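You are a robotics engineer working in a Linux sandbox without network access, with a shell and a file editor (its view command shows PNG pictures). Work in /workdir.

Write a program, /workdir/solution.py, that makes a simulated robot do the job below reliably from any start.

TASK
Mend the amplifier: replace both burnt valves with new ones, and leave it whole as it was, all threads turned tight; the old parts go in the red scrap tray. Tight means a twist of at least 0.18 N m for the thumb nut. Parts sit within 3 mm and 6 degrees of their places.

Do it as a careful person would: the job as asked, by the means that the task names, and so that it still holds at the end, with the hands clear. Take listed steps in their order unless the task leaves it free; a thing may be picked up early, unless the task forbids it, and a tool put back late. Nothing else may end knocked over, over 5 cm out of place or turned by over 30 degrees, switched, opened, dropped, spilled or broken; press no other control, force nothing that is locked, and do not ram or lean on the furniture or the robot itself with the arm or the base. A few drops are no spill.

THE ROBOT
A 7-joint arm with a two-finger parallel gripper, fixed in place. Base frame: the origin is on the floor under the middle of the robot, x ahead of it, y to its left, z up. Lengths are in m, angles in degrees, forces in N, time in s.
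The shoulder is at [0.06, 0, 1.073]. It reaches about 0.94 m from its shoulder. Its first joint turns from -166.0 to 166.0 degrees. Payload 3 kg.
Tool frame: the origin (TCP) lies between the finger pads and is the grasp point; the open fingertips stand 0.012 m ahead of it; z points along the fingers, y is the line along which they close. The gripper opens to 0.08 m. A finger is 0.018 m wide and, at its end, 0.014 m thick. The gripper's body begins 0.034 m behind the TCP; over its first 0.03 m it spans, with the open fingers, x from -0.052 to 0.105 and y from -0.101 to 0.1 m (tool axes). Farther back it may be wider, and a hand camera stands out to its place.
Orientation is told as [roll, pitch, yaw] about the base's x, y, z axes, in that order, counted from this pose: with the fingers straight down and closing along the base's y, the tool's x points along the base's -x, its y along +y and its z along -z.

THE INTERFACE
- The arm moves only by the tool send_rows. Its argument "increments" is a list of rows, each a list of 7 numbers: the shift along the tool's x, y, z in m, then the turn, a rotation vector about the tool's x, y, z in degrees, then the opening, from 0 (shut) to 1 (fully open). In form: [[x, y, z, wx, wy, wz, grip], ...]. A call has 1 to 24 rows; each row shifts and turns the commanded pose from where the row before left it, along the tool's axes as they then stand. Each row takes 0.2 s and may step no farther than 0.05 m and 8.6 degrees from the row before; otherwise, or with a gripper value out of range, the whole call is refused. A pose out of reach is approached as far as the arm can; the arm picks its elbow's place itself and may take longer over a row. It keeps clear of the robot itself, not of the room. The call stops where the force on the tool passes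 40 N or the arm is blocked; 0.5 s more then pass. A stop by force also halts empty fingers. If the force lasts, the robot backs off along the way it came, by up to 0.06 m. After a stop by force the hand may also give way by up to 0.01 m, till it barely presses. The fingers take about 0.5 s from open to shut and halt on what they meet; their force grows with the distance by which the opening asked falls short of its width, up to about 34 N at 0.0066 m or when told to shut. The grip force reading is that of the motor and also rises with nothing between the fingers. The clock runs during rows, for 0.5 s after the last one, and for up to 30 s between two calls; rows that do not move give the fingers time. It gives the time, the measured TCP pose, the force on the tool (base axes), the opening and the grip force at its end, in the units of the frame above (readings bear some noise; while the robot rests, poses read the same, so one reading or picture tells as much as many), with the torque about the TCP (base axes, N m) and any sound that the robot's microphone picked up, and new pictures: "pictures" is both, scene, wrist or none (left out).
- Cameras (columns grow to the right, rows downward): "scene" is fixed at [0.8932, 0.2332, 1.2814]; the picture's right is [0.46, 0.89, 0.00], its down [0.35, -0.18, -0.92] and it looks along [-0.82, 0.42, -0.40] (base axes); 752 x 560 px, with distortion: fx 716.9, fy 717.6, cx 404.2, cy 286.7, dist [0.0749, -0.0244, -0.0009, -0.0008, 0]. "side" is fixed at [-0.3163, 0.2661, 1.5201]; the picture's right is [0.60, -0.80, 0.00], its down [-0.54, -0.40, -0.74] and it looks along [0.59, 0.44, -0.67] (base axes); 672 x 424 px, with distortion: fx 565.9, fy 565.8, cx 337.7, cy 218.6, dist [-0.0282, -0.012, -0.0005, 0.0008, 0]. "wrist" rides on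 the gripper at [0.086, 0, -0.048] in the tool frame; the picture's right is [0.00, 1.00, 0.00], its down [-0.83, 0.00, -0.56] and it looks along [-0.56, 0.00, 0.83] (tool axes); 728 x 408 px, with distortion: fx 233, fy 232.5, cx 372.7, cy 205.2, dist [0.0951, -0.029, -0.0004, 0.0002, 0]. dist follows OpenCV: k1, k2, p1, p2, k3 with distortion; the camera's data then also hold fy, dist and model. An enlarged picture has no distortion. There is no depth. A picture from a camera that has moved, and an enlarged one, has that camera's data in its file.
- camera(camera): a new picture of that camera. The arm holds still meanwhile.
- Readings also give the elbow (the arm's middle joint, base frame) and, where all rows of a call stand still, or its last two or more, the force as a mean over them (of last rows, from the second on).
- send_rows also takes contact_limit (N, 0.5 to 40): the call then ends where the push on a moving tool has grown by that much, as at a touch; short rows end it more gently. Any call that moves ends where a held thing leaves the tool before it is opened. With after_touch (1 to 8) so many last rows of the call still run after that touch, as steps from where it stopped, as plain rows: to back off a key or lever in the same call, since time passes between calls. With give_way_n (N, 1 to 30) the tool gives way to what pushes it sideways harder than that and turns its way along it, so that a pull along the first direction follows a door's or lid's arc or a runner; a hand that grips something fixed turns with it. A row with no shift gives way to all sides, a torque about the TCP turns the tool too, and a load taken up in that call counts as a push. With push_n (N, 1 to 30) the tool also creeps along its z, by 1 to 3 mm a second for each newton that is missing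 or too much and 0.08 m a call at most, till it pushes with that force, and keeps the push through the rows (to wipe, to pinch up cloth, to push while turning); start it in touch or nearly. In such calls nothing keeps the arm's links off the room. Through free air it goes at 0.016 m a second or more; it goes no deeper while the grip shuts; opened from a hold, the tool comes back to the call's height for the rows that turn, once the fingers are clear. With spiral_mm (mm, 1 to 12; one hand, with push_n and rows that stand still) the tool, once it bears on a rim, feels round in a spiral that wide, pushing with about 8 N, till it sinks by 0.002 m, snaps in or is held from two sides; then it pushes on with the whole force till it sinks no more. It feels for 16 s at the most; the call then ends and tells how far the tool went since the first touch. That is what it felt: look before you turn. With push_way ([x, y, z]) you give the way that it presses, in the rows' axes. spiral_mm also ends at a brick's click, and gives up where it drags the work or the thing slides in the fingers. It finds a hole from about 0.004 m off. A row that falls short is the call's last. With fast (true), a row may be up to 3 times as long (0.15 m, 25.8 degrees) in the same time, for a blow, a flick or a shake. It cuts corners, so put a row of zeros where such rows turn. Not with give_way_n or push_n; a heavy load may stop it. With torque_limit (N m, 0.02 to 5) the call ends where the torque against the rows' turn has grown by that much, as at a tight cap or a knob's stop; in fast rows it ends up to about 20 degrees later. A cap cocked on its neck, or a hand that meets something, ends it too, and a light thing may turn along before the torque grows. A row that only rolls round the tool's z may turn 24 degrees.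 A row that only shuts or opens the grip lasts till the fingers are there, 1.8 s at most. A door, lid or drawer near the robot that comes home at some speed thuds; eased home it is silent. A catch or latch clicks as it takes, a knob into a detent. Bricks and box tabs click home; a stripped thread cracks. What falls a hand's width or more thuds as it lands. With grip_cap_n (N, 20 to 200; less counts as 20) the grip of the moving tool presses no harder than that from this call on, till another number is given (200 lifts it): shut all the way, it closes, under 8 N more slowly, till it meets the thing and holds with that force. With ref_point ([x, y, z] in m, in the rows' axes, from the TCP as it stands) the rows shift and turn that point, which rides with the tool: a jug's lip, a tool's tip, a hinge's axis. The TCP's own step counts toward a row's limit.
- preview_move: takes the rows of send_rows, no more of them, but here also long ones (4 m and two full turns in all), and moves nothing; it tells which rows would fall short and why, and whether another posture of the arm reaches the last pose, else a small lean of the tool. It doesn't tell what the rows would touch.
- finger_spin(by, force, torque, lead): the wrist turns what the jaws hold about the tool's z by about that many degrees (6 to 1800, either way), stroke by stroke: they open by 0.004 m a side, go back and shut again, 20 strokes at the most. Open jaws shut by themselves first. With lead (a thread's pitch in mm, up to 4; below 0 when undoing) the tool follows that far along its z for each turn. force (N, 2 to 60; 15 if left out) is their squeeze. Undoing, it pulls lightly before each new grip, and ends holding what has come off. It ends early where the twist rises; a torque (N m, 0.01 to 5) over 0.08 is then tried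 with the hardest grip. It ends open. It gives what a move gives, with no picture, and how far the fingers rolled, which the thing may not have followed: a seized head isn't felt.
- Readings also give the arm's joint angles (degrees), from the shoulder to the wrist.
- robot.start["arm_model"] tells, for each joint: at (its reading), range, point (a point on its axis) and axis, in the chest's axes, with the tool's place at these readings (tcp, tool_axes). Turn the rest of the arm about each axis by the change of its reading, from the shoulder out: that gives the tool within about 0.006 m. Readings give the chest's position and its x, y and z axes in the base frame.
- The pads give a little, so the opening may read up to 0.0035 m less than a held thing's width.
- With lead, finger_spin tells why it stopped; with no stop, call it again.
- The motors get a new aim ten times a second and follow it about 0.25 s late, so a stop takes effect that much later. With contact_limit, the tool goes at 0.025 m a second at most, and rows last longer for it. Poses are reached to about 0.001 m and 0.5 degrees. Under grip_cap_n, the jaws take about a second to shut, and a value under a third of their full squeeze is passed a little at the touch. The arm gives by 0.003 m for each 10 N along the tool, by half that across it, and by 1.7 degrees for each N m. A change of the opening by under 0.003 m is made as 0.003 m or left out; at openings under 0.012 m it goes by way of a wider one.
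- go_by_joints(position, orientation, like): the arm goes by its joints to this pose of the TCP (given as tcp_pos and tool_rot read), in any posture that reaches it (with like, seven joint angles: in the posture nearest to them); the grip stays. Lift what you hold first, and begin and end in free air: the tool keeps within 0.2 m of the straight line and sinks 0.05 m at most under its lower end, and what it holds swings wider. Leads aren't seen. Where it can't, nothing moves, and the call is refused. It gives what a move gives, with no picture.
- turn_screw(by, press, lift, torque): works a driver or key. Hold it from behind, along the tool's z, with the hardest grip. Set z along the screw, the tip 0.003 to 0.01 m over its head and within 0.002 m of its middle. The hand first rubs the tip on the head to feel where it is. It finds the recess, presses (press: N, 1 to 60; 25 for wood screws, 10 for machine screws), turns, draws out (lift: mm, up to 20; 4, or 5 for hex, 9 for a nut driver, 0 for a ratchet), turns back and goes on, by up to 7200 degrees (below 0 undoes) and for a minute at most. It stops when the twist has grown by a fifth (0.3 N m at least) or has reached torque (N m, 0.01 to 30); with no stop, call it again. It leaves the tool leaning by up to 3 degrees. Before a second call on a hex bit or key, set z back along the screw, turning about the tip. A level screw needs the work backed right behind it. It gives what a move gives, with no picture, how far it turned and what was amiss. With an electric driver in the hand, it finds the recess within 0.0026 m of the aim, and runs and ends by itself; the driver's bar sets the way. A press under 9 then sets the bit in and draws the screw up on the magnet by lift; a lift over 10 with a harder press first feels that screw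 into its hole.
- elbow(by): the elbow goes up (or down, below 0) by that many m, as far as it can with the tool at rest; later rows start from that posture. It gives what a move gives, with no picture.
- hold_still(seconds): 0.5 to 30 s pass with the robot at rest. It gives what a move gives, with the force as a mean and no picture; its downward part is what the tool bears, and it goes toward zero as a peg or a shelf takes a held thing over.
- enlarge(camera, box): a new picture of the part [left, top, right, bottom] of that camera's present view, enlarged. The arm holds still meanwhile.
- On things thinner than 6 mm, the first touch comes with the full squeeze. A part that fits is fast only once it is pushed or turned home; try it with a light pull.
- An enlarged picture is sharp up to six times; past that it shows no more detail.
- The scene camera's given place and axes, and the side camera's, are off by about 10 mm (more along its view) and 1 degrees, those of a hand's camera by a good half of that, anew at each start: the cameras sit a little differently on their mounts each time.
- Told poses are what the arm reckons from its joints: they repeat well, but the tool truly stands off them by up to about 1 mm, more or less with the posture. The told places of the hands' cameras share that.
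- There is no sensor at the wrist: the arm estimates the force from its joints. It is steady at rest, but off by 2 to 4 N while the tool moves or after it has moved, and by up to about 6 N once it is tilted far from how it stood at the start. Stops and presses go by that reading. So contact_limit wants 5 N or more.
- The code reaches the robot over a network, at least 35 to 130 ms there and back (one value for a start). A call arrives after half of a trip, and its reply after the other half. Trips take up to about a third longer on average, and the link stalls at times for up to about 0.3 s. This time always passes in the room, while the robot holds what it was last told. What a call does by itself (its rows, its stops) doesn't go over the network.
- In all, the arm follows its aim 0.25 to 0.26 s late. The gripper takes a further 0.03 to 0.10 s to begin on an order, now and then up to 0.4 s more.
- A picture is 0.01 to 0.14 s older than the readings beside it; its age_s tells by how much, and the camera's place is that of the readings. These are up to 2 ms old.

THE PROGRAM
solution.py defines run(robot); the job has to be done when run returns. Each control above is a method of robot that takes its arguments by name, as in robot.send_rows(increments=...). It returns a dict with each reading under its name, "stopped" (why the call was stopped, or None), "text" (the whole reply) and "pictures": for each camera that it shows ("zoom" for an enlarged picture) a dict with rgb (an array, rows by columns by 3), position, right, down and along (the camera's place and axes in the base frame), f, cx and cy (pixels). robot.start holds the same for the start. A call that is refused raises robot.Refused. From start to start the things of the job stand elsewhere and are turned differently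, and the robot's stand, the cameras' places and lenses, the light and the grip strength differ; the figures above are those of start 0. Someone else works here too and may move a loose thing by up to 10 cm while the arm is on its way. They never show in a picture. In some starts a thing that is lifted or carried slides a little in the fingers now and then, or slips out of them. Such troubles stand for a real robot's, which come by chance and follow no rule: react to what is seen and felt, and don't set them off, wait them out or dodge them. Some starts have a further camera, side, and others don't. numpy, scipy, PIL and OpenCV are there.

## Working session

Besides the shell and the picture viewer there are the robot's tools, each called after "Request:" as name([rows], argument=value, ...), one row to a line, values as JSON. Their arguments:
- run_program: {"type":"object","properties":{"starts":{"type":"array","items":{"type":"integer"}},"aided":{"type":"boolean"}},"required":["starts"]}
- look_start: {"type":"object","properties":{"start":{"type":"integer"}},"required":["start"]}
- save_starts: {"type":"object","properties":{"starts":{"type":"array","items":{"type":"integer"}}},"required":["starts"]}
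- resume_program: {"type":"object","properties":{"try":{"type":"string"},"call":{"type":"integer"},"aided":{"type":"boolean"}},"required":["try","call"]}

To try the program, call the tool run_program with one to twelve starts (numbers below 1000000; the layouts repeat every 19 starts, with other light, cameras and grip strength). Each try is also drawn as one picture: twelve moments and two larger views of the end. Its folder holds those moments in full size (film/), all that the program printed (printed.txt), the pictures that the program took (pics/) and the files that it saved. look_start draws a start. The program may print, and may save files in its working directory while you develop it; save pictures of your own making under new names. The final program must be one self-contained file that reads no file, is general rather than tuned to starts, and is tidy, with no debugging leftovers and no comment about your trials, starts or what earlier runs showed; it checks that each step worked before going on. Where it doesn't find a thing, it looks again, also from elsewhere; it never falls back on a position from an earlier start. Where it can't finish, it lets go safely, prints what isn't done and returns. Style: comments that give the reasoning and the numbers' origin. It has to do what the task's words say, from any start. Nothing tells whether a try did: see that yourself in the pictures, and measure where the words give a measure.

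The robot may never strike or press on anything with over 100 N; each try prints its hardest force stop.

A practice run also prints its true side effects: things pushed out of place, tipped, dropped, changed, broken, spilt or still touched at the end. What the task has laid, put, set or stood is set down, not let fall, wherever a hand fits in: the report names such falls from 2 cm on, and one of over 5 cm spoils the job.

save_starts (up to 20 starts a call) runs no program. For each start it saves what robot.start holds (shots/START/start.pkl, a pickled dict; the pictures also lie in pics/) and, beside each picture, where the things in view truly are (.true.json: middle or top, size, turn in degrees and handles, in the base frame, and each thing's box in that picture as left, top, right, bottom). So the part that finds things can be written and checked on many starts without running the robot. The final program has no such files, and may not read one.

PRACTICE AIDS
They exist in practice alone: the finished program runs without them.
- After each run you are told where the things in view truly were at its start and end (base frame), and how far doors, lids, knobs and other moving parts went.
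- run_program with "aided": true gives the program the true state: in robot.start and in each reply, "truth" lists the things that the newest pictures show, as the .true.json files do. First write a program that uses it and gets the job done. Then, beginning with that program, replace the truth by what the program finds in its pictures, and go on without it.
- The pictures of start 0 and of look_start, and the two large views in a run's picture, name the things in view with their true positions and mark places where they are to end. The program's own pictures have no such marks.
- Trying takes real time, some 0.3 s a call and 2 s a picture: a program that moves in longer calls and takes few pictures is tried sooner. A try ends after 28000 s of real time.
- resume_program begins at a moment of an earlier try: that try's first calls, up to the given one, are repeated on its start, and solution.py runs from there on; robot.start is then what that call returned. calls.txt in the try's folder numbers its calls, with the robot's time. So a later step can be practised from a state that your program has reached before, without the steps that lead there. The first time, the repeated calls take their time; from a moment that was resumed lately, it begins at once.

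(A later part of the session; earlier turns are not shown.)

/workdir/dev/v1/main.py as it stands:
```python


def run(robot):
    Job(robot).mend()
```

```bash
cd /workdir/dev; ls; wc -l p*.py main.py tape.py; cat build.sh; cat p10_geom.py p15_shapes.py p20_arm.py
```

```text
base0.py
build.sh
dbg.py
e1.py
e10.py
e2.py
e3.py
e4.py
e5.py
e6.py
e7.py
e8.py
e9.py
layouts.pkl
lg
lib.py
logpics.py
main.py
mk19.py
moved.py
offline.py
p10_geom.py
p15_shapes.py
p20_arm.py
p25_hand.py
p30_vision.py
p40_things.py
p50_motion.py
p60_plan.py
p70_find.py
p80_handle.py
p85_job.py
pv
slips.py
t1.py
t10.py
t11.py
t12.py
t13.py
t14.py
t15.py
t16.py
t17.py
t18.py
t19.py
t2.py
t20.py
t21.py
t22.py
t23.py
t24.py
t25.py
t26.py
t27.py
t3.py
t4.py
t5.py
t6.py
t7.py
t8.py
t9.py
tape.py
tq.py
util.py
v1
   89 p10_geom.py
   76 p15_shapes.py
  141 p20_arm.py
   41 p25_hand.py
  259 p30_vision.py
  320 p40_things.py
  181 p50_motion.py
  138 p60_plan.py
  218 p70_find.py
  111 p80_handle.py
  236 p85_job.py
    4 main.py
   49 tape.py
 1863 total
#!/bin/bash
# build.sh MAIN [run call]: development build
cd /workdir/dev
cat p[0-8][0-9]_*.py $1 tape.py > ../solution.py
if [ -n "$2" ]; then echo "RESUME=('$(basename $(ls -d ../runs/$2*))',$3)" >> ../solution.py; fi
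python3 -m py_compile ../solution.py && wc -l ../solution.py
import copy
from collections import namedtuple

import cv2
import numpy as np
from scipy import ndimage
from scipy.spatial.transform import Rotation

UP = np.array([0.0, 0.0, 1.0])
FINGERS_DOWN = np.diag([-1.0, 1.0, -1.0])      # the tool's axes at roll = pitch = yaw = 0


class GiveUp(Exception):
    """A step failed for good; the message says what was wrong."""


class Mishap(Exception):
    """A step failed in a way that a fresh look at the named thing and another try may mend."""

    def __init__(self, name, message):
        super().__init__(f"{name}: {message}")
        self.name = name


# ---------------------------------------------------------------------------------------------
# Geometry. Lengths are in m, angles in degrees. A pose is a pair (position, rotation matrix).
# ---------------------------------------------------------------------------------------------

def unit(v):
    v = np.asarray(v, float)
    return v / np.maximum(np.linalg.norm(v, axis=-1, keepdims=True), 1e-12)


def turn(axis, angle):
    return Rotation.from_rotvec(np.multiply.outer(angle, unit(axis)), degrees=True).as_matrix()


def rot_x(angle):
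    return turn([1, 0, 0], angle)


def rot_y(angle):
    return turn([0, 1, 0], angle)


def rot_z(angle):
    return turn(UP, angle)


def rotvec(R):
    return Rotation.from_matrix(R).as_rotvec(degrees=True)


def from_rotvec(w):
    return Rotation.from_rotvec(w, degrees=True).as_matrix()


def wrap(angle, centre=0.0):
    return (angle - centre + 180.0) % 360.0 - 180.0 + centre


def heading(v):
    return np.degrees(np.arctan2(v[..., 1], v[..., 0]))


def direction(yaw, pitch=0.0):
    yaw, pitch = np.radians(yaw), np.radians(pitch)
    return np.array([np.cos(yaw) * np.cos(pitch), np.sin(yaw) * np.cos(pitch), np.sin(pitch)])


def angle_between(a, b):
    return np.degrees(np.arccos(np.clip(np.sum(unit(a) * unit(b), -1), -1, 1)))


def swing(a, b):
    """The smallest rotation that takes the direction a to b."""
    return turn(np.cross(a, b), angle_between(a, b))


def down(yaw):
    """The tool pointing straight down; its camera sits on the side opposite to the yaw."""
    return rot_z(yaw) @ FINGERS_DOWN


def lean_and_twist(R):
    """Split a tool rotation into a lean from straight down (rotation vector) and a yaw."""
    lean = swing(-UP, R[:, 2])
    return rotvec(lean), heading(-(lean.T @ R)[:, 0])


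def place(pose, points):
    """Points given in a pose's own frame, in the frame that the pose is given in."""
    return pose[0] + np.asarray(points, float) @ pose[1].T


def local(pose, points):
    return (np.asarray(points, float) - pose[0]) @ pose[1]


def chain(a, b):
    return place(a, b[0]), a[1] @ b[1]


def inverse(pose):
    return -pose[0] @ pose[1], pose[1].T


def ring(radius, z, x=0.0, y=0.0, count=48):
    a = np.linspace(0, 2 * np.pi, count, endpoint=False)
    return np.stack([x + radius * np.cos(a), y + radius * np.sin(a), np.full(count, z)], 1)


def rounded_rectangle(half_x, half_y, radius, z):
    corner = ring(radius, z, count=24)
    return np.vstack([np.roll(corner, -6 * k, 0)[:7] + [sx * (half_x - radius), sy * (half_y - radius), 0]
                      for k, (sx, sy) in enumerate([(1, 1), (-1, 1), (-1, -1), (1, -1)])])


def subdivide(loop, spacing):
    """Evenly spaced points round a closed loop."""
    closed = np.vstack([loop, loop[:1]])
    along = np.concatenate([[0], np.cumsum(np.linalg.norm(np.diff(closed, axis=0), axis=1))])
    at = np.linspace(0, along[-1], max(8, int(along[-1] / spacing)), endpoint=False)
    return np.stack([np.interp(at, along, closed[:, k]) for k in range(3)], 1)


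def silhouette(points, eye):
    """The loop that bounds a convex body, given by points of its surface, as seen from eye."""
    seen = (points - eye) @ swing(UP, points.mean(0) - eye)
    flat = (seen[:, :2] / seen[:, 2:]).astype(np.float32)
    return points[cv2.convexHull(1000 * flat, returnPoints=False)[:, 0]]


# Solids are functions that give the signed distance of points (base frame) from them.

def overshoot(excess):
    return np.linalg.norm(np.maximum(excess, 0), axis=-1) + np.minimum(excess.max(-1), 0)


def box(pose, low, high):
    middle, half = np.add(high, low) / 2, np.subtract(high, low) / 2
    return lambda points: overshoot(np.abs(local(pose, points) - middle) - half)


def cylinder(pose, radius, low, high, x=0.0, y=0.0):
    def distance(points):
        p = local(pose, points) - [x, y, (low + high) / 2]
        return overshoot(np.stack([np.hypot(p[..., 0], p[..., 1]) - radius,
                                   np.abs(p[..., 2]) - (high - low) / 2], -1))
    return distance


def capsule(pose, radius, low, high):
    def distance(points):
        p = local(pose, points)
        return np.linalg.norm(p - np.clip(p, [0, 0, low], [0, 0, high]), axis=-1) - radius
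    return distance


def nearest(solids, points):
    distance = np.full(np.shape(points)[:-1], np.inf)
    for solid in solids:
        distance = np.minimum(distance, solid(points))
    return distance


# ---------------------------------------------------------------------------------------------
# The arm: kinematics from the robot's own model, and straight moves made of rows.
# ---------------------------------------------------------------------------------------------

class Kinematics:
    def __init__(self, start):
        model = start["arm_model"]
        chest, axes = np.array(start["chest position"]), np.array(start["chest axes"]).T
        self.at = np.array(model["at"], float)
        self.low, self.high = np.array(model["range"], float).T
        self.points = chest + np.array(model["point"]) @ axes.T
        self.axes = unit(np.array(model["axis"]) @ axes.T)
        self.tcp = chest + axes @ model["tcp"]
        self.tool = Rotation.from_matrix(axes @ np.array(model["tool_axes"]).T).as_matrix()
        self.shoulder = self.points[0]

    def forward(self, q):
        """Tool poses, and each joint's point and axis, for many sets of joint angles."""
        R, t = np.tile(np.eye(3), (len(q), 1, 1)), np.zeros((len(q), 3))
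        points, axes = [], []
        for j in range(7):
            points.append(R @ self.points[j] + t)
            axes.append(R @ self.axes[j])
            R = R @ turn(self.axes[j], q[:, j] - self.at[j])
            t = points[-1] - R @ self.points[j]
        return R @ self.tcp + t, R @ self.tool, np.stack(points, 1), np.stack(axes, 1)

    def azimuth(self, p):
        return heading(p - self.shoulder)

    def natural(self, p, R):
        """The elbow-up posture to start a search from. Joint 7 undoes the yaw against the reach."""
        azimuth = self.azimuth(p - 0.2 * R[:, 2])
        middle = (self.low[6] + self.high[6]) / 2
        twist = wrap(azimuth - lean_and_twist(R)[1], middle)
        return np.array([azimuth, 25.0, 0.0, 100.0, 0.0, 55.0, twist])

    def solve(self, p, R):
        """Joint angles for many poses, and which of the poses are reached with some reserve."""
        p, R = np.reshape(p, (-1, 3)), np.reshape(R, (-1, 3, 3))
        rest = np.array([self.natural(*pose) for pose in zip(p, R)])
        low, high = self.low + 8.0, self.high - 8.0
        low[3] = ELBOW_STRAIGHTEST
        q = np.clip(rest, low, high)
        for step in range(40):
            tcp, tool, points, axes = self.forward(q)
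            error = np.hstack([p - tcp, 0.2 * np.radians(rotvec(R @ tool.transpose(0, 2, 1)))])
            J = np.concatenate([np.cross(axes, tcp[:, None] - points), 0.2 * axes], 2)
            JT = J.transpose(0, 2, 1)
            inverse = J @ np.linalg.inv(JT @ J + 1e-4 * np.eye(6))
            # Early on, the spare freedom is used to keep the elbow up (joint 3 near zero).
            wish = np.radians(rest - q) * [0, 0, 0.3 * (step < 20), 0, 0, 0, 0]
            move = wish + np.einsum("nij,nj->ni", inverse,
                                    error - np.einsum("nij,nj->ni", JT, wish))
            move *= np.minimum(1.0, 0.35 / np.abs(move).max(1, keepdims=True).clip(1e-9))
            q = np.clip(q + np.degrees(move), low, high)
        return q, np.linalg.norm(error, axis=1) < 0.001


ELBOW_STRAIGHTEST = 38.0    # the arm is stretched out at 27 degrees; this leaves it about 3 mm
FULL_OPENING = 0.08


class Arm:
    def __init__(self, robot):
        self.robot = robot
        self.kin = Kinematics(robot.start)
        self.asked_opening = min(robot.start["opening"], FULL_OPENING)
        self.note(robot.start)

    def note(self, reply):
        self.reply = reply
        self.p = np.array(reply["tcp_pos"], float)
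        self.R = Rotation.from_euler("xyz", reply["tool_rot"], degrees=True).as_matrix() @ FINGERS_DOWN
        self.q = np.array(reply["joint angles"], float)
        self.force = np.array(reply["wrist_force"], float)
        self.opening = reply["opening"]
        return reply

    def send(self, steps, **options):
        """Send rows of six numbers, with the present grip. Returns why they stopped, if they did."""
        rows = [[*map(float, step), self.asked_opening / FULL_OPENING] for step in steps]
        for first in range(0, len(rows), 24):
            reply = self.note(self.robot.send_rows(increments=rows[first:first + 24], **options))
            if reply["stopped"]:
                return reply["stopped"]
            if "out of reach" in reply["text"]:
                return "out of reach"
        return None

    def set_opening(self, opening, **options):
        self.asked_opening = float(np.clip(opening, 0.0, FULL_OPENING))
        return self.send([np.zeros(6)], **options)

    def twist_now(self):
        """The tool's yaw, unwrapped the way that joint 7 is wound."""
        return wrap(lean_and_twist(self.R)[1], self.kin.azimuth(self.p) - self.q[6])

    def path(self, poses, step=0.035, angle=7.5, start=None):
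        """Close poses along straight legs. The wrist turns the way that avoids its end stop."""
        p0, R0 = start or (self.p, self.R)
        lean0, twist0 = lean_and_twist(R0)
        twist0 = self.twist_now() if start is None else wrap(twist0, self.twist_middle(p0))
        out = []
        for p1, R1 in poses:
            lean1, twist1 = lean_and_twist(R1)
            near = abs(wrap(twist1 - twist0)) < 5.0
            twist1 = wrap(twist1, twist0 if near else self.twist_middle(p1))
            sweep = np.linalg.norm(lean1 - lean0) + abs(twist1 - twist0)
            count = int(max(1, np.ceil(np.linalg.norm(p1 - p0) / step), np.ceil(sweep / angle)))
            for s in np.arange(1, count + 1) / count:
                lean, twist = lean0 + s * (lean1 - lean0), twist0 + s * (twist1 - twist0)
                out.append((p0 + s * (p1 - p0), from_rotvec(lean) @ down(twist)))
            p0, lean0, twist0 = p1, lean1, twist1
        return out

    def twist_middle(self, p):
        return self.kin.azimuth(p) - (self.kin.low[6] + self.kin.high[6]) / 2

    def steps(self, path):
        poses = [(self.p, self.R)] + path
        return [np.concatenate([R0.T @ (p1 - p0), rotvec(R0.T @ R1)])
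                for (p0, R0), (p1, R1) in zip(poses, poses[1:])]

    def move(self, p, R=None, step=0.035, **options):
        goal = (np.asarray(p, float), self.R if R is None else R)
        return self.send(self.steps(self.path([goal], step)), **options)

    def settle(self, p, R):
        """Trim away the millimetre or so that joint friction leaves after a move."""
        for _ in range(3):
            if np.linalg.norm(p - self.p) < 0.0004 and np.linalg.norm(rotvec(self.R.T @ R)) < 0.3:
                break
            self.move(p, R)

    def shift(self, by, step=0.002, **options):
        """Shift the commanded pose (base axes). Unlike move, this keeps up a push or a pull."""
        count = int(max(1, np.ceil(np.linalg.norm(by) / step - 1e-6)))
        return self.send([np.concatenate([self.R.T @ by / count, np.zeros(3)])] * count, **options)
```

```bash
cd /workdir/dev; cat p25_hand.py p30_vision.py
```

```text
# ---------------------------------------------------------------------------------------------
# The hand's shape in the tool frame: the data sheet's figures, the rest measured in side views.
# ---------------------------------------------------------------------------------------------

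FINGERTIP = 0.012                       # ahead of the TCP
PAD_HALF_WIDTH, PAD_THICKNESS = 0.009, 0.0145
WRIST_CAMERA = np.array([0.086, 0.0, -0.048])


def skin(sections, spacing):
    """Points on a body given by its rectangular sections (z, x low, x high, y low, y high)."""
    sections = np.array(sections, float)
    levels = np.concatenate([np.linspace(a, b, int(np.ceil(np.abs(b - a)[0] / spacing)) + 1)
                             for a, b in zip(sections, sections[1:])])
    points = []
    for k, (z, x0, x1, y0, y1) in enumerate(levels):
        xs, ys = (np.linspace(a, b, int(np.ceil((b - a) / spacing)) + 1) for a, b in ((x0, x1), (y0, y1)))
        points += [(x, y, z) for x in xs for y in ys if k == 0 or x in (x0, x1) or y in (y0, y1)]
    return np.unique(np.round(points, 5), axis=0)


FINGER = np.vstack([
    skin([(FINGERTIP, -0.009, 0.009, 0, PAD_THICKNESS), (-0.006, -0.009, 0.009, 0, 0.015)], 0.005),
    skin([(-0.006, -0.009, 0.009, 0, 0.015), (-0.024, -0.0105, 0.0105, 0.007, 0.0265),
          (-0.034, -0.0105, 0.0105, 0.012, 0.0265)], 0.011)])
HAND_BODY = np.vstack([
    skin([(-0.034, -0.019, 0.019, -0.101, 0.101), (-0.045, -0.023, 0.023, -0.104, 0.104)], 0.012),
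    skin([(-0.045, -0.023, 0.023, -0.104, 0.104), (-0.125, -0.030, 0.030, -0.104, 0.104)], 0.027),
    skin([(-0.045, -0.053, -0.029, -0.018, 0.018), (-0.086, -0.053, -0.029, -0.018, 0.018)], 0.012),
    skin([(-0.047, 0.084, 0.097, -0.016, 0.016), (-0.072, 0.072, 0.114, -0.016, 0.016),     # camera
          (-0.088, 0.045, 0.100, -0.016, 0.016), (-0.102, 0.02, 0.05, -0.008, 0.008)], 0.012),
    *[ring(0.048, z, count=16) for z in (-0.100, -0.125, -0.150, -0.175)],                  # flange
    *[ring(0.028, z, 0.0, y, 8) for z in (-0.120, -0.150) for y in (-0.072, 0.072)]])       # its lugs
LINK_RADIUS = 0.062


def finger_points(opening):
    one = FINGER + [0, opening / 2, 0]
    return np.stack([one, one * [1, -1, 1]])


# ---------------------------------------------------------------------------------------------
# Seeing: colour classes and templates find a thing, its edges in several views then measure it.
# ---------------------------------------------------------------------------------------------

class View:
    """A picture. mount is the camera's error (shift and turn in its own axes), shared by reference."""

    def __init__(self, picture, mount=None):
        self.picture = picture
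        self.rgb = picture["rgb"].astype(np.float32)
        axes = np.stack([picture["right"], picture["down"], picture["along"]], 1)
        self.told = np.array(picture["position"], float), Rotation.from_matrix(axes).as_matrix()
        self.mount = np.zeros(6) if mount is None else mount
        self.f = np.array([picture["f"], picture.get("fy", picture["f"])])
        self.centre = np.array([picture["cx"], picture["cy"]])
        self.dist = picture.get("dist")
        self.open = np.ones(self.rgb.shape[:2], np.uint8)

    def without(self, bodies, border):
        """The same view, blind where these convex bodies (sets of points) and a border round them are."""
        view = copy.copy(self)
        view.open = self.open.copy()
        for body in bodies:
            hull = cv2.convexHull(self.project(body).astype(np.int32))
            cv2.fillConvexPoly(view.open, hull, 0)
            cv2.polylines(view.open, [hull], True, 0, int(1 + 2 * border * self.scale(body.mean(0))))
        return view

    def pose(self, extra=0.0):
        error = self.mount + extra
        return chain(self.told, (error[:3], from_rotvec(error[3:])))

    def project(self, points, extra=0.0):
        p = local(self.pose(extra), points)
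        xy = np.clip(p[..., :2] / np.maximum(p[..., 2:], 1e-3), -4, 4)
        if self.dist is not None:
            k1, k2, p1, p2, k3 = self.dist
            x, y = xy[..., 0], xy[..., 1]
            r2 = np.minimum(x * x + y * y, 3.3)         # the lens model holds only inside the picture
            xy = xy * (1 + k1 * r2 + k2 * r2 ** 2 + k3 * r2 ** 3)[..., None] + np.stack(
                [2 * p1 * x * y + p2 * (r2 + 2 * x * x), p1 * (r2 + 2 * y * y) + 2 * p2 * x * y], -1)
        return self.centre + self.f * xy

    def scale(self, point):
        """Pixels to the metre at a point's distance."""
        return self.f[0] / max(local(self.pose(), point)[2], 0.03)

    def hit(self, pixel, z):
        """Where a pixel's ray meets the level z."""
        xy = (np.asarray(pixel, float) - self.centre) / self.f
        if self.dist is not None:
            xy = cv2.undistortPoints(xy.reshape(1, 1, 2), np.eye(3), np.array(self.dist))[0, 0]
        eye, axes = self.pose()
        ray = axes @ [*xy, 1.0]
        return eye + ray * (z - eye[2]) / min(ray[2], -1e-3)

    def read(self, pixels, image=None):
        """Colours at a 2-d array of pixels, and whether the scene is in view there."""
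        u, v = pixels.astype(np.float32).transpose(2, 0, 1)
        image = self.rgb if image is None else image
        return (cv2.remap(image, u, v, cv2.INTER_LINEAR, borderMode=cv2.BORDER_REPLICATE),
                cv2.remap(self.open, u, v, cv2.INTER_NEAREST) > 0)

    def read_plane(self, points):
        """Like read, for a grid of points; smoothed to the grid's spacing to take out the grain."""
        pixels = self.project(points)
        spacing = np.median(np.linalg.norm(np.diff(pixels, axis=1), axis=-1))
        return self.read(pixels, cv2.GaussianBlur(self.rgb, (0, 0), max(0.5, 0.4 * spacing)))

    def sees(self, points, solids, margin=-0.0005):
        """Whether the line of sight to each point misses the solids."""
        toward = unit(self.pose()[0] - points)
        steps = np.concatenate([np.arange(0.003, 0.04, 0.003), np.arange(0.04, 0.16, 0.008)])
        return nearest(solids, points[:, None] + steps[:, None] * toward[:, None]).min(1) > margin


def plane(pose, x_range, y_range, z, cell):
    """A level grid of points in a pose's frame; rows run along its y, columns along its x."""
    x, y = np.meshgrid(np.arange(*x_range, cell), np.arange(*y_range, cell))
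    return place(pose, np.stack([x, y, np.full_like(x, z)], -1))


def ramp(value, zero, one):
    return np.clip((value - zero) / (one - zero), 0, 1).astype(np.float32)


class Colours:
    """Soft colour classes. They rest on ratios of the channels, which the light hardly changes.

    Typical (log red/green, log green/blue): grey (0, 0), bench wood (0.21, 0.32), the bar
    (0.35, 0.2), brass (0.19, 0.64), the tray (0.76, 0.07); a camera's cast shifts them by 0.06.
    """

    def __init__(self, rgb, seen=True):
        logs = np.log(rgb + 8.0)
        rg, gb = logs[..., 0] - logs[..., 1], logs[..., 1] - logs[..., 2]
        warmth, hue, self.light = rg + gb, rg - gb, logs.mean(-1)
        woody = seen & (warmth > 0.25) & (warmth < 0.8) & (hue > -0.28) & (hue < 0.0)
        wood_warmth, wood_hue, self.wood_light = (
            np.median(v[woody]) if woody.sum() > 50 else default
            for v, default in ((warmth, 0.53), (hue, -0.11), (self.light, np.median(self.light))))
        self.seen = seen
        hue, warmth = hue - wood_hue, warmth / wood_warmth
        self.red = ramp(hue, 0.35, 0.55) * ramp(gb, 0.4, 0.3) * seen
        self.brown = ramp(hue, 0.08, 0.18) * ramp(hue, 0.6, 0.45) * ramp(warmth, 0.3, 0.5) * ramp(warmth, 2.1, 1.7) * seen
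        self.brass = ramp(hue, -0.06, -0.18) * ramp(warmth, 0.45, 0.65) * seen
        self.wood = ramp(warmth, 0.45, 0.7) * ramp(np.abs(hue), 0.26, 0.16) * ramp(warmth, 2.0, 1.7) * seen
        self.grey = ramp(np.abs(warmth), 0.75, 0.45) * seen
        self.dark = ramp(self.light - self.wood_light, -0.35, -0.8) * seen
        self.pale = self.grey * ramp(self.light - self.wood_light, -0.2, 0.1)


def search(points, cell, radius, score, yaws, count=1, apart=0.02):
    """The best places of a pattern on a grid, as (score, point, yaw against the grid's x).

    score(mean, yaw) rates all places at once; mean(image, shape) averages an image over the part of
    the pattern for which shape(x, y) is true.
    """
    n = int(radius / cell)
    x, y = np.meshgrid(np.arange(-n, n + 1) * cell, np.arange(-n, n + 1) * cell)
    best, best_yaw = np.full(points.shape[:2], -np.inf), np.zeros(points.shape[:2])
    for yaw in yaws:
        c, s = direction(yaw)[:2]

        def mean(image, shape):
            kernel = shape(c * x + s * y, c * y - s * x).astype(np.float32)
            return cv2.filter2D(np.float32(image), -1, kernel / kernel.sum(), borderType=cv2.BORDER_CONSTANT)

        rated = score(mean, yaw)
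        best_yaw[rated > best] = yaw
        best = np.maximum(best, rated)
    best[:n], best[-n:], best[:, :n], best[:, -n:] = [-np.inf] * 4      # the pattern juts out there
    found = []
    for _ in range(count):
        at = np.unravel_index(np.argmax(best), best.shape)
        found.append((best[at], points[at], best_yaw[at]))
        best[np.linalg.norm(points - points[at], axis=-1) < apart] = -np.inf
    return found


def within(x0, x1, y0, y1):
    return lambda x, y: (x >= x0) & (x <= x1) & (y >= y0) & (y <= y1)


def around(r0, r1, x0=0.0):
    return lambda x, y: (np.hypot(x - x0, y) >= r0) & (np.hypot(x - x0, y) <= r1)


# How the inside of an outline differs from its surroundings, in the logarithms of red, green and
# blue (None: in any way). Those whose weights sum to zero are blind to shadows.
DARKER, GREYER = np.array([-0.5, -0.5, -0.5]), np.array([-2.0, 0.0, 2.0])
REDDER, YELLOWER = np.array([1.0, -1.0, 0.0]), np.array([0.5, 0.8, -0.6])


def trace(view, pose, outlines, solids, spacing, extra=0.0):
    """The parts of a thing's outlines that a view shows, one outline at a time.

    Yields points (thing's frame), their pixels, the outward normals there, and the contrast.
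    """
    for loop, contrast, *keep in outlines(local(pose, view.pose(extra)[0])):
        points = subdivide(loop, spacing)
        pixels = view.project(place(pose, points), extra)
        tangent = unit(np.roll(pixels, -1, 0) - np.roll(pixels, 1, 0))
        normal = tangent[:, ::-1] * [1, -1] * np.sign(cv2.contourArea(np.float32(pixels), True))
        use = np.sum(tangent * np.roll(tangent, 1, 0), 1) > 0.9         # corners have no normal
        use &= keep[0](points) if keep else True
        use &= view.read(pixels[None])[1][0] & view.sees(place(pose, points), solids)
        if use.any():
            yield points[use], pixels[use], normal[use], contrast


def hunt(views, outlines, pose, spread, solids):
    """Try many poses round a rough one, ever closer, for the most contrast across the outlines."""
    draws = np.random.default_rng(0).normal(size=(1000, 6))
    for width, shrink in ((0.003, 1.0), (0.002, 0.5), (0.001, 0.25), (0.0005, 0.1)):
        tries = np.vstack([np.zeros(6), draws * spread * shrink])
        p, R = pose[0] + tries[:, :3], from_rotvec(tries[:, 3:]) @ pose[1]
        score = np.zeros(len(tries))
        for view in views:
            size = max(1.0, width * view.scale(pose[0]))
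            image = np.log(cv2.GaussianBlur(view.rgb, (0, 0), size / 2) + 20)
            for points, _, normal, contrast in trace(view, pose, outlines, solids, 0.003):
                pixels = view.project(p[:, None] + points @ R.transpose(0, 2, 1))
                (inside, seen), (outside, also) = (view.read(pixels + k * normal, image) for k in (-size, size))
                step = np.linalg.norm(inside - outside, axis=2) if contrast is None else (inside - outside) @ contrast
                score += np.where(seen & also, np.clip(step, -0.3, 0.8), 0.2).sum(1)
        pose = p[np.argmax(score)], R[np.argmax(score)]
    return pose


def find_edges(view, pose, outlines, reach, solids, extra):
    """Look across a thing's outlines for the picture's edges, up to reach to either side.

    Returns the outlines' points (thing's frame), their normals and edges (pixels), and weights.
    """
    scale = view.scale(pose[0])
    half = max(3.0, reach * scale)
    offsets = np.linspace(-half, half, 2 * int(min(half * 2, 20)) + 1)
    image = np.log(cv2.GaussianBlur(view.rgb, (0, 0), max(0.8, half / 12)) + 20)
    columns = [(np.zeros((0, 3)), np.zeros((0, 2)), np.zeros((0, 2)), np.zeros(0))]
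    for points, pixels, normal, contrast in trace(view, pose, outlines, solids, max(0.0012, 4 / scale), extra):
        colours, seen = view.read(pixels[:, None] + offsets[:, None] * normal[:, None], image)
        inward = -np.gradient(colours, offsets, axis=1)
        strength = np.linalg.norm(inward, axis=2) if contrast is None else inward @ contrast
        peak = np.where((strength[:, 1:-1] >= strength[:, :-2]) & (strength[:, 1:-1] > strength[:, 2:]),
                        (strength * np.exp(-0.7 * (offsets / half) ** 2))[:, 1:-1], 0)
        at = peak.argmax(1) + 1
        a, b, c = (strength[np.arange(len(at)), at + k] for k in (-1, 0, 1))
        fraction = np.clip(0.5 * (a - c) / np.minimum(a - 2 * b + c, -1e-6), -1, 1)
        edge = pixels + (offsets[at] + fraction * (offsets[1] - offsets[0]))[:, None] * normal
        # An edge counts fully from a step of about a fifth of the local brightness on.
        weight = ramp(peak.max(1) * max(1.2, half / 12) * 2.5, 0.03, 0.2)
        columns.append([column[seen.all(1)] for column in (points, normal, edge, weight)])
    return [np.concatenate(column) for column in zip(*columns)]


def fit(views, outlines, pose, spread, reaches, solids=(), calibrate=False):
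    """Move a thing's pose till its outlines lie on the edges in all views.

    spread says how far the pose may be off (shift along and turn about the base's axes). Each
    view may shift by 0.3 mm and 0.05 degrees of its own, for the arm's posture errors; with
    calibrate, the hand camera's mount error (6 mm, 0.6 degrees by the data sheet) is solved too.
    Returns the pose and the share of the outlines that found their edge.
    """
    mount = [0.006] * 3 + [0.6] * 3 if calibrate else [1e-7] * 6
    own = [slice(12 + 6 * k, 18 + 6 * k) for k in range(len(views))]
    x, first, share = np.zeros(own[-1].stop), pose, 0.0
    for reach in reaches:
        # While the mount is still unknown, each view has to find its edges by itself.
        slack = reach if calibrate and reach > 0.002 else 0.0003
        sigma = np.concatenate([spread, mount] + [[slack] * 3 + [0.05] * 3] * len(views))
        edges = [find_edges(view, pose, outlines, reach, solids, x[6:12] + x[part])
                 for view, part in zip(views, own)]
        for tolerance in np.geomspace(reach, reach / 5, 5):
            normal_matrix, gradient = np.eye(len(x)), x / sigma
            good, total = 0.0, 0
            for view, part, (points, normal, edge, weight) in zip(views, own, edges):
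                camera, world = view.pose(x[6:12] + x[part]), place(pose, points)
                seen = local(camera, world)
                miss = np.sum((view.project(world, x[6:12] + x[part]) - edge) * normal, 1) * seen[:, 2] / view.f[0]
                slope = np.column_stack([normal, -np.sum(normal * seen[:, :2], 1) / seen[:, 2]])
                pull = slope @ camera[1].T
                J = np.zeros((len(points), len(x)))
                J[:, :6] = np.hstack([pull, np.radians(np.cross(world - pose[0], pull))])
                J[:, 6:12] = J[:, part] = np.hstack([-slope, np.radians(np.cross(slope, seen))])
                J *= sigma
                # Neighbouring points share their errors, so each counts as a loose measurement.
                w = weight / (1 + (miss / tolerance) ** 2) ** 2 / max(0.0005, 2 * tolerance) ** 2
                normal_matrix += J.T @ (w[:, None] * J)
                gradient += J.T @ (w * miss)
                good += np.sum(np.sqrt(weight) * (np.abs(miss) < np.maximum(0.0005, seen[:, 2] / view.f[0])))
                total += len(points)
            x -= sigma * np.linalg.solve(normal_matrix, gradient)
            pose, share = (first[0] + x[:3], from_rotvec(x[3:6]) @ first[1]), good / max(total, 30)
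    if calibrate:
        views[0].mount += x[6:12]
    return pose, share
```

```bash
cd /workdir/dev; cat p40_things.py
```

```text
# ---------------------------------------------------------------------------------------------
# The things of the job, each in a frame of its own. Sizes were measured in enlarged pictures.
# ---------------------------------------------------------------------------------------------

BENCH_GUESS = 0.74      # the usual height of a workbench; the pictures then measure it
ORIGIN = np.zeros(3), np.eye(3)

# Amplifier: origin on the bench under the stud, x along the bar, y away from the front panel.
DECK, SOCKET_TOP, POST_TOP, STUD_TOP = 0.054, 0.060, 0.130, 0.150
SOCKET_X = (-0.038, 0.038)
DECK_FRONT, DECK_BACK, DECK_HALF = -0.038, 0.122, 0.150
ARROW_TIP, ARROW_BASE, ARROW_HALF, ARROW_TOP = -0.0187, -0.0276, 0.005, 0.0546
# Bar and nut: origin in the middle of the underside.
BAR_HALF, BAR_THICKNESS, BAR_HOLE = (0.056, 0.016), 0.008, 0.0102
NUT_RADIUS, NUT_HEIGHT, NUT_NECK, NUT_FACE = 0.013, 0.015, 0.005, 0.0124
# Valve: origin in the underside of its base, z toward the dome, x toward the white mark.
BASE_RADIUS, BASE_HEIGHT, GLASS_RADIUS, VALVE_TOP = 0.016, 0.020, 0.0143, 0.072
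PINS_RADIUS, PINS_LENGTH, SPIGOT_LENGTH = 0.010, 0.011, 0.014
DOME_CENTRE = VALVE_TOP - GLASS_RADIUS
# Holder and tray: origin in the middle of the underside, x along the long side.
HOLDER_HALF, HOLDER_HEIGHT, HOLDER_HOLE, HOLE_X = (0.065, 0.028), 0.024, 0.011, (-0.034, 0.034)
TRAY_HALF, TRAY_HEIGHT, TRAY_FLOOR, TRAY_WALL = (0.085, 0.0625), 0.032, 0.004, 0.004
# Instruction card: origin at the right end of its foot, leaning back along y.
CARD_WIDTH, CARD_LENGTH, CARD_LEAN = 0.42, 0.30, 20.0
CLUTTER_HEIGHT = 0.040      # taken for other things on the bench; guitar parts stand up to 35 mm


def lifted(pose, z, x=0.0):
    return place(pose, [x, 0.0, z]), pose[1]


def amp_solids(pose):
    return [box(pose, [-DECK_HALF, DECK_FRONT, 0], [DECK_HALF, DECK_BACK, DECK]),
            box(pose, [-0.125, -0.056, 0.010], [0.045, DECK_FRONT, 0.040]),         # knobs
            box(pose, [-0.135, 0.055, DECK], [-0.065, 0.115, 0.112]),               # transformers
            box(pose, [0.058, 0.052, DECK], [0.138, 0.120, 0.122]),
            box(pose, [-0.042, 0.072, DECK], [0.042, 0.106, 0.112]),                # the two cans
            cylinder(pose, 0.0052, DECK, POST_TOP), cylinder(pose, 0.0025, DECK, STUD_TOP),
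            *[cylinder(pose, BASE_RADIUS, DECK, SOCKET_TOP, x) for x in SOCKET_X]]


def bar_solids(pose):
    return [box(pose, [-BAR_HALF[0], -BAR_HALF[1], 0], [*BAR_HALF, BAR_THICKNESS])]


def nut_solids(pose):
    return [cylinder(pose, NUT_RADIUS, NUT_NECK, NUT_HEIGHT), cylinder(pose, 0.008, 0, NUT_NECK)]


def valve_solids(pose):
    return [cylinder(pose, BASE_RADIUS, 0, BASE_HEIGHT), capsule(pose, GLASS_RADIUS, BASE_HEIGHT, DOME_CENTRE),
            cylinder(pose, PINS_RADIUS, -SPIGOT_LENGTH, 0)]


def holder_solids(pose):
    return [box(pose, [-HOLDER_HALF[0], -HOLDER_HALF[1], 0], [*HOLDER_HALF, HOLDER_HEIGHT])]


def tray_solids(pose):
    x, y = TRAY_HALF
    outside = box(pose, [-x, -y, 0], [x, y, TRAY_HEIGHT])
    inside = box(pose, [TRAY_WALL - x, TRAY_WALL - y, TRAY_FLOOR], [x - TRAY_WALL, y - TRAY_WALL, 1.0])
    return [lambda points: np.maximum(outside(points), -inside(points))]


def card_face(pose):
    return pose[0], pose[1] @ rot_x(-CARD_LEAN)


def card_solids(pose):
    return [box(card_face(pose), [-CARD_WIDTH, 0, -0.01], [0, 0.15, CARD_LENGTH])]


SOLIDS = dict(amp=amp_solids, bar=bar_solids, nut=nut_solids, old=valve_solids, new=valve_solids,
              holder=holder_solids, tray=tray_solids, card=card_solids)


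def kind(name):
    return name.split()[0]


def prism(loop, height):
    return np.vstack([loop, loop + height * UP])


VALVE_SKIN = np.vstack([ring(r, z, count=12) for r, z in (
    (0.004, -SPIGOT_LENGTH), (PINS_RADIUS, -PINS_LENGTH), (BASE_RADIUS, 0), (BASE_RADIUS, 0.01),
    (BASE_RADIUS, BASE_HEIGHT), (GLASS_RADIUS, 0.033), (GLASS_RADIUS, 0.045), (GLASS_RADIUS, DOME_CENTRE),
    (0.010, VALVE_TOP - 0.004), (0.003, VALVE_TOP))])
SKINS = dict(old=VALVE_SKIN, new=VALVE_SKIN, nut=prism(ring(NUT_RADIUS, 0, count=12), NUT_HEIGHT),
             bar=prism(subdivide(rounded_rectangle(*BAR_HALF, 0.002, 0), 0.008), BAR_THICKNESS),
             holder=prism(subdivide(rounded_rectangle(*HOLDER_HALF, 0.001, 0), 0.008), HOLDER_HEIGHT))


def deck_outlines(eye):
    arrows = [(np.array([[x, ARROW_TIP, ARROW_TOP], [x - ARROW_HALF, ARROW_BASE, ARROW_TOP],
                         [x + ARROW_HALF, ARROW_BASE, ARROW_TOP]]), REDDER) for x in SOCKET_X]
    deck = rounded_rectangle(DECK_HALF, (DECK_BACK - DECK_FRONT) / 2, 0.001, DECK) + [0, (DECK_BACK + DECK_FRONT) / 2, 0]
    return arrows + [(deck, None, lambda p: p[:, 1] < 0.04)]


def bar_outlines(eye):
    body = prism(rounded_rectangle(*BAR_HALF, 0.006, 0.0), BAR_THICKNESS)

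    def near_rim(x):        # the far rim has the hole's own brown wall beside it, and no contrast
        return lambda p: np.sum((p - [x, 0, 0])[:, :2] * unit(eye - [x, 0, 0])[:2], 1) > -0.001

    return [(silhouette(body, eye), None)] + [(ring(BAR_HOLE, BAR_THICKNESS, x), None, near_rim(x)) for x in SOCKET_X]


def nut_outlines(eye):
    return [(ring(NUT_FACE, NUT_HEIGHT), YELLOWER), (ring(0.0032, NUT_HEIGHT), -YELLOWER)]


def whole_amp_outlines(eye):
    """The amplifier with its bar and nut on."""
    outlines = deck_outlines(eye)
    for part, z in ((bar_outlines, POST_TOP), (nut_outlines, POST_TOP + BAR_THICKNESS)):
        for loop, contrast, *keep in part(eye - z * UP):
            outlines.append((loop + z * UP, contrast, *keep))
    return outlines


def assembled_solids(pose):
    valves = [valve_solids(lifted(pose, SOCKET_TOP, x)) for x in SOCKET_X]
    return (amp_solids(pose) + valves[0] + valves[1] + bar_solids(lifted(pose, POST_TOP))
            + nut_solids(lifted(pose, POST_TOP + BAR_THICKNESS)))


def valve_outlines(eye):
    """The black base and spigot. The glass hardly shows, and its dome is a mirror."""
    base = silhouette(prism(ring(BASE_RADIUS, 0.0), BASE_HEIGHT), eye)
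    spigot = silhouette(np.vstack([ring(0.004, 0.0), ring(0.004, 0.002 - SPIGOT_LENGTH),
                                   ring(0.002, -SPIGOT_LENGTH)]), eye)
    return [(base, DARKER), (spigot, DARKER, lambda p: (p[:, 2] < -0.007) & (eye[2] < 0.04))]


def upright_outlines(eye):
    """A standing valve. Seen this steeply, its base mirrors the wood, but its shoulder stays grey."""
    toward = unit(eye[:2])
    base = silhouette(prism(ring(BASE_RADIUS, 0.0), BASE_HEIGHT), eye)
    return [(ring(BASE_RADIUS, BASE_HEIGHT), GREYER, lambda p: p[:, :2] @ toward > -0.006),
            (base, DARKER, lambda p: p[:, 2] < BASE_HEIGHT / 2)]


def find_mark(view, pose, solids):
    """How clearly the white mark shows at each degree round a valve's base; NaN where it can't be seen.

    The mark is 12 degrees wide. Blue sets it off best from the black base and the wood that it mirrors.
    """
    points = place(pose, np.stack([ring(BASE_RADIUS, z, count=360) for z in np.linspace(0.005, 0.015, 7)]))
    colours, seen = view.read(view.project(points))
    seen &= view.sees(points.reshape(-1, 3), solids, margin=0.001).reshape(seen.shape)
    seen &= np.abs(wrap(np.arange(360) - heading(local(pose, view.pose()[0])))) < 75
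    blue = np.sum(np.log(colours[..., 2] + 20) * seen, 0) / np.where(seen.sum(0) >= 3, seen.sum(0), np.nan)

    def mean(first, last):
        return np.mean([np.roll(blue, -k) for k in range(first, last + 1)], 0)

    return mean(-6, 6) - np.maximum(mean(-15, -9), mean(9, 15))


def holder_outlines(eye):
    top = rounded_rectangle(*HOLDER_HALF, 0.0005, HOLDER_HEIGHT)
    return [(top, None)] + [(ring(HOLDER_HOLE, HOLDER_HEIGHT, x), DARKER) for x in HOLE_X]


def tray_outlines(eye):
    return [(silhouette(prism(rounded_rectangle(*TRAY_HALF, 0.012, 0.0), TRAY_HEIGHT), eye), REDDER)]


def card_outlines(eye):
    corners = [[0, 0, 0], [0, 0, CARD_LENGTH], [-CARD_WIDTH, 0, CARD_LENGTH], [-CARD_WIDTH, 0, 0]]
    return [(place(card_face(ORIGIN), corners), GREYER, lambda p: p[:, 2] < 0.05)]


def frame_round(half_x, half_y, gap, width):
    inner = within(-half_x - gap, half_x + gap, -half_y - gap, half_y + gap)
    outer = within(-half_x - gap - width, half_x + gap + width, -half_y - gap - width, half_y + gap + width)
    return lambda x, y: outer(x, y) & ~inner(x, y)


def bar_pattern(colours):
    """A brown strip with a hole at either end."""
    def holes(x, y):
        return np.hypot(np.abs(x) - SOCKET_X[1], y) < 0.007

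    def body(x, y):
        return (within(-0.053, 0.053, -0.014, 0.014)(x, y) & (np.hypot(x, y) > 0.018)
                & (np.hypot(np.abs(x) - SOCKET_X[1], y) > 0.011))

    rim = frame_round(*BAR_HALF, 0.006, 0.008)
    return lambda mean, yaw: mean(colours.brown, body) - mean(colours.brown, rim) - mean(colours.brown, holes) / 2


def nut_pattern(colours):
    return lambda mean, yaw: mean(colours.brass, around(0.004, 0.011)) - mean(colours.brass, around(0.018, 0.026))


def tray_pattern(colours):
    inside, rim = frame_round(*TRAY_HALF, -0.016, 0.014), frame_round(*TRAY_HALF, 0.003, 0.014)
    return lambda mean, yaw: mean(colours.red, inside) - mean(colours.red, rim)


def valve_pattern(colours):
    """A lying valve: a black base and a darkish core, with little of the kind round them."""
    stuff = (1 - colours.wood) * (1 - colours.red) * (1 - colours.pale) * colours.seen
    black = colours.grey * colours.dark
    rim = frame_round(0.040, BASE_RADIUS, 0.005, 0.008)

    def score(mean, yaw):
        body = np.minimum(mean(black, within(0.002, 0.018, -0.012, 0.012)), mean(stuff, within(0.022, 0.064, -0.008, 0.008)))
        return body - mean(stuff, lambda x, y: rim(x - 0.030, y))
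    return score


def holder_pattern(colours):
    """Wood on wood: it shows by its straight edges and its two holes, dark or with a valve in them."""
    gy, gx = np.gradient(cv2.GaussianBlur(colours.light, (0, 0), 0.7))
    strength, normal = ramp(np.hypot(gx, gy), 0.015, 0.06) * colours.seen, np.arctan2(gy, gx)
    light = np.clip(colours.light - colours.wood_light, -0.7, 0.3)
    x1, y1 = HOLDER_HALF

    def score(mean, yaw):
        ends = strength * np.cos(2 * (normal - np.radians(yaw)))
        edges = (mean(ends, lambda x, y: within(x1 - 0.002, x1 + 0.002, -y1, y1)(np.abs(x), y))
                 - 2 * mean(ends, lambda x, y: within(-x1, x1, y1 - 0.002, y1 + 0.002)(x, np.abs(y)))) / 3
        holes = [mean(light, around(0.014, 0.020, x)) - mean(light, around(0, 0.009, x)) for x in HOLE_X]
        return (edges + sum(np.clip(hole, 0, 0.4) for hole in holes)) * mean(colours.wood, within(-x1, x1, -y1, y1))
    return score


def card_pattern(colours):
    """The right end of its foot: white behind, bench in front and beside."""
    white = colours.grey * (1 - colours.dark)
    return lambda mean, yaw: (np.minimum(mean(white, within(-0.06, -0.002, 0.002, 0.012)), mean(white, within(-0.012, -0.002, 0.002, 0.03)))
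                              - mean(white, within(-0.06, 0.0, -0.014, -0.002)) - mean(white, within(0.004, 0.024, -0.01, 0.012)))


LYING = rot_y(90.0)     # a valve on its side, dome toward x
# For each kind: pattern, its height over the thing's foot, its radius, the yaws to try, outlines.
LOOKS = dict(bar=(bar_pattern, BAR_THICKNESS, 0.08, range(0, 180, 6), bar_outlines),
             nut=(nut_pattern, NUT_HEIGHT, 0.03, [0], nut_outlines),
             tray=(tray_pattern, TRAY_HEIGHT, 0.135, range(0, 180, 5), tray_outlines),
             holder=(holder_pattern, HOLDER_HEIGHT, 0.076, range(0, 180, 3), holder_outlines),
             card=(card_pattern, 0.0, 0.065, range(-9, 10, 3), card_outlines),
             new=(valve_pattern, BASE_RADIUS, 0.09, range(0, 360, 8), valve_outlines),
             old=(valve_pattern, BASE_RADIUS, 0.09, range(0, 360, 8), valve_outlines))


def spot(sort, view, ground, half, solids=(), count=1):
    """Likely poses of a kind of thing that rests on the level pose ground, within half of its origin."""
    pattern, height, radius, yaws, _ = LOOKS[sort]
    cell = 0.002 if sort != "tray" else 0.003
    reach_x, reach_y = np.broadcast_to(half, 2) + radius
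    points = plane(ground, (-reach_x, reach_x), (-reach_y, reach_y), height, cell)
    rgb, seen = view.read_plane(points)
    if solids:
        coarse = points[::3, ::3]
        visible = view.sees(coarse.reshape(-1, 3) + 0.002 * UP, solids).reshape(coarse.shape[:2])
        seen &= np.kron(visible, np.ones((3, 3), bool))[:seen.shape[0], :seen.shape[1]]
    found = []
    for score, point, yaw in search(points, cell, radius, pattern(Colours(rgb, seen)), yaws, count):
        R = ground[1] @ rot_z(yaw)
        found.append((score, (point, R @ LYING) if sort in ("new", "old") else (point - height * UP, R)))
    return found


def spot_tray(view):
    """Rough place of the largest red patch that is as large as the tray, or None."""
    red = cv2.morphologyEx(np.uint8(Colours(cv2.blur(view.rgb, (3, 3)), view.open > 0).red > 0.5),
                           cv2.MORPH_OPEN, np.ones((3, 3), np.uint8))
    count, _, stats, centres = cv2.connectedComponentsWithStats(red)
    for k in sorted(range(1, count), key=lambda k: -stats[k, cv2.CC_STAT_AREA]):
        point = view.hit(centres[k], BENCH_GUESS + TRAY_HEIGHT / 2)
        area = stats[k, cv2.CC_STAT_AREA] * (local(view.pose(), point)[2] / view.f[0]) ** 2
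        if 0.002 < area < 0.05 and np.hypot(*point[:2]) < 1.1:
            return point
    return None


def spot_amp(view, near, shoulder):
    """Rough pose of the amplifier, from the bar on top of it; its front faces the robot."""
    score, (p, R) = spot("bar", view, (near * [1, 1, 0] + (BENCH_GUESS + POST_TOP) * UP, np.eye(3)), 0.47)[0]
    if score < 0.55:
        return None
    return p - POST_TOP * UP, R if R[:, 1] @ (p - shoulder) > 0 else R @ rot_z(180)


def map_bench(views, ground, solids):
    """Returns the y of the bench's front edge, and a solid for all that is not bare bench behind it.

    What the known solids hide in every view counts as bare; what no view covers, as taken.
    """
    cell, corner = 0.005, np.array([-0.40, -0.45])
    points = plane(ground, (corner[0], 0.75), (corner[1], 0.35), 0.0, cell)
    bare, hidden, covered = (np.zeros(points.shape[:2], bool) for _ in range(3))
    for view in views:
        colours = Colours(*view.read_plane(points))
        visible = view.sees(points.reshape(-1, 3), solids, margin=0.005).reshape(bare.shape)
        bare |= visible & (colours.wood > 0.5)
        covered |= visible & colours.seen
        hidden |= ~visible
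    taken = ndimage.binary_opening(~bare & (covered | ~hidden), np.ones((2, 2)))
    taken |= ndimage.binary_closing(taken, np.ones((5, 5)))
    # The floor and the bench's legs can have its colour, but only in loose patches and narrow tongues.
    parts, _ = ndimage.label(~taken)
    row, column = np.int32(-corner[::-1] / cell)
    taken = parts != parts[row, column]
    edge = int(np.median(np.argmin(taken[:, column - 30:column + 40], axis=0)))
    taken[:edge + 2] = False
    apart = cell * (ndimage.distance_transform_edt(~taken) - ndimage.distance_transform_edt(taken) + taken - 0.5)

    def distance(points):
        p = local(ground, points)
        at = np.moveaxis((p[..., 1::-1] - corner[::-1]) / cell, -1, 0)
        beside = ndimage.map_coordinates(apart, at, order=1, mode="nearest")
        return overshoot(np.stack([beside, p[..., 2] - CLUTTER_HEIGHT], -1))
    return corner[1] + cell * edge, distance
```

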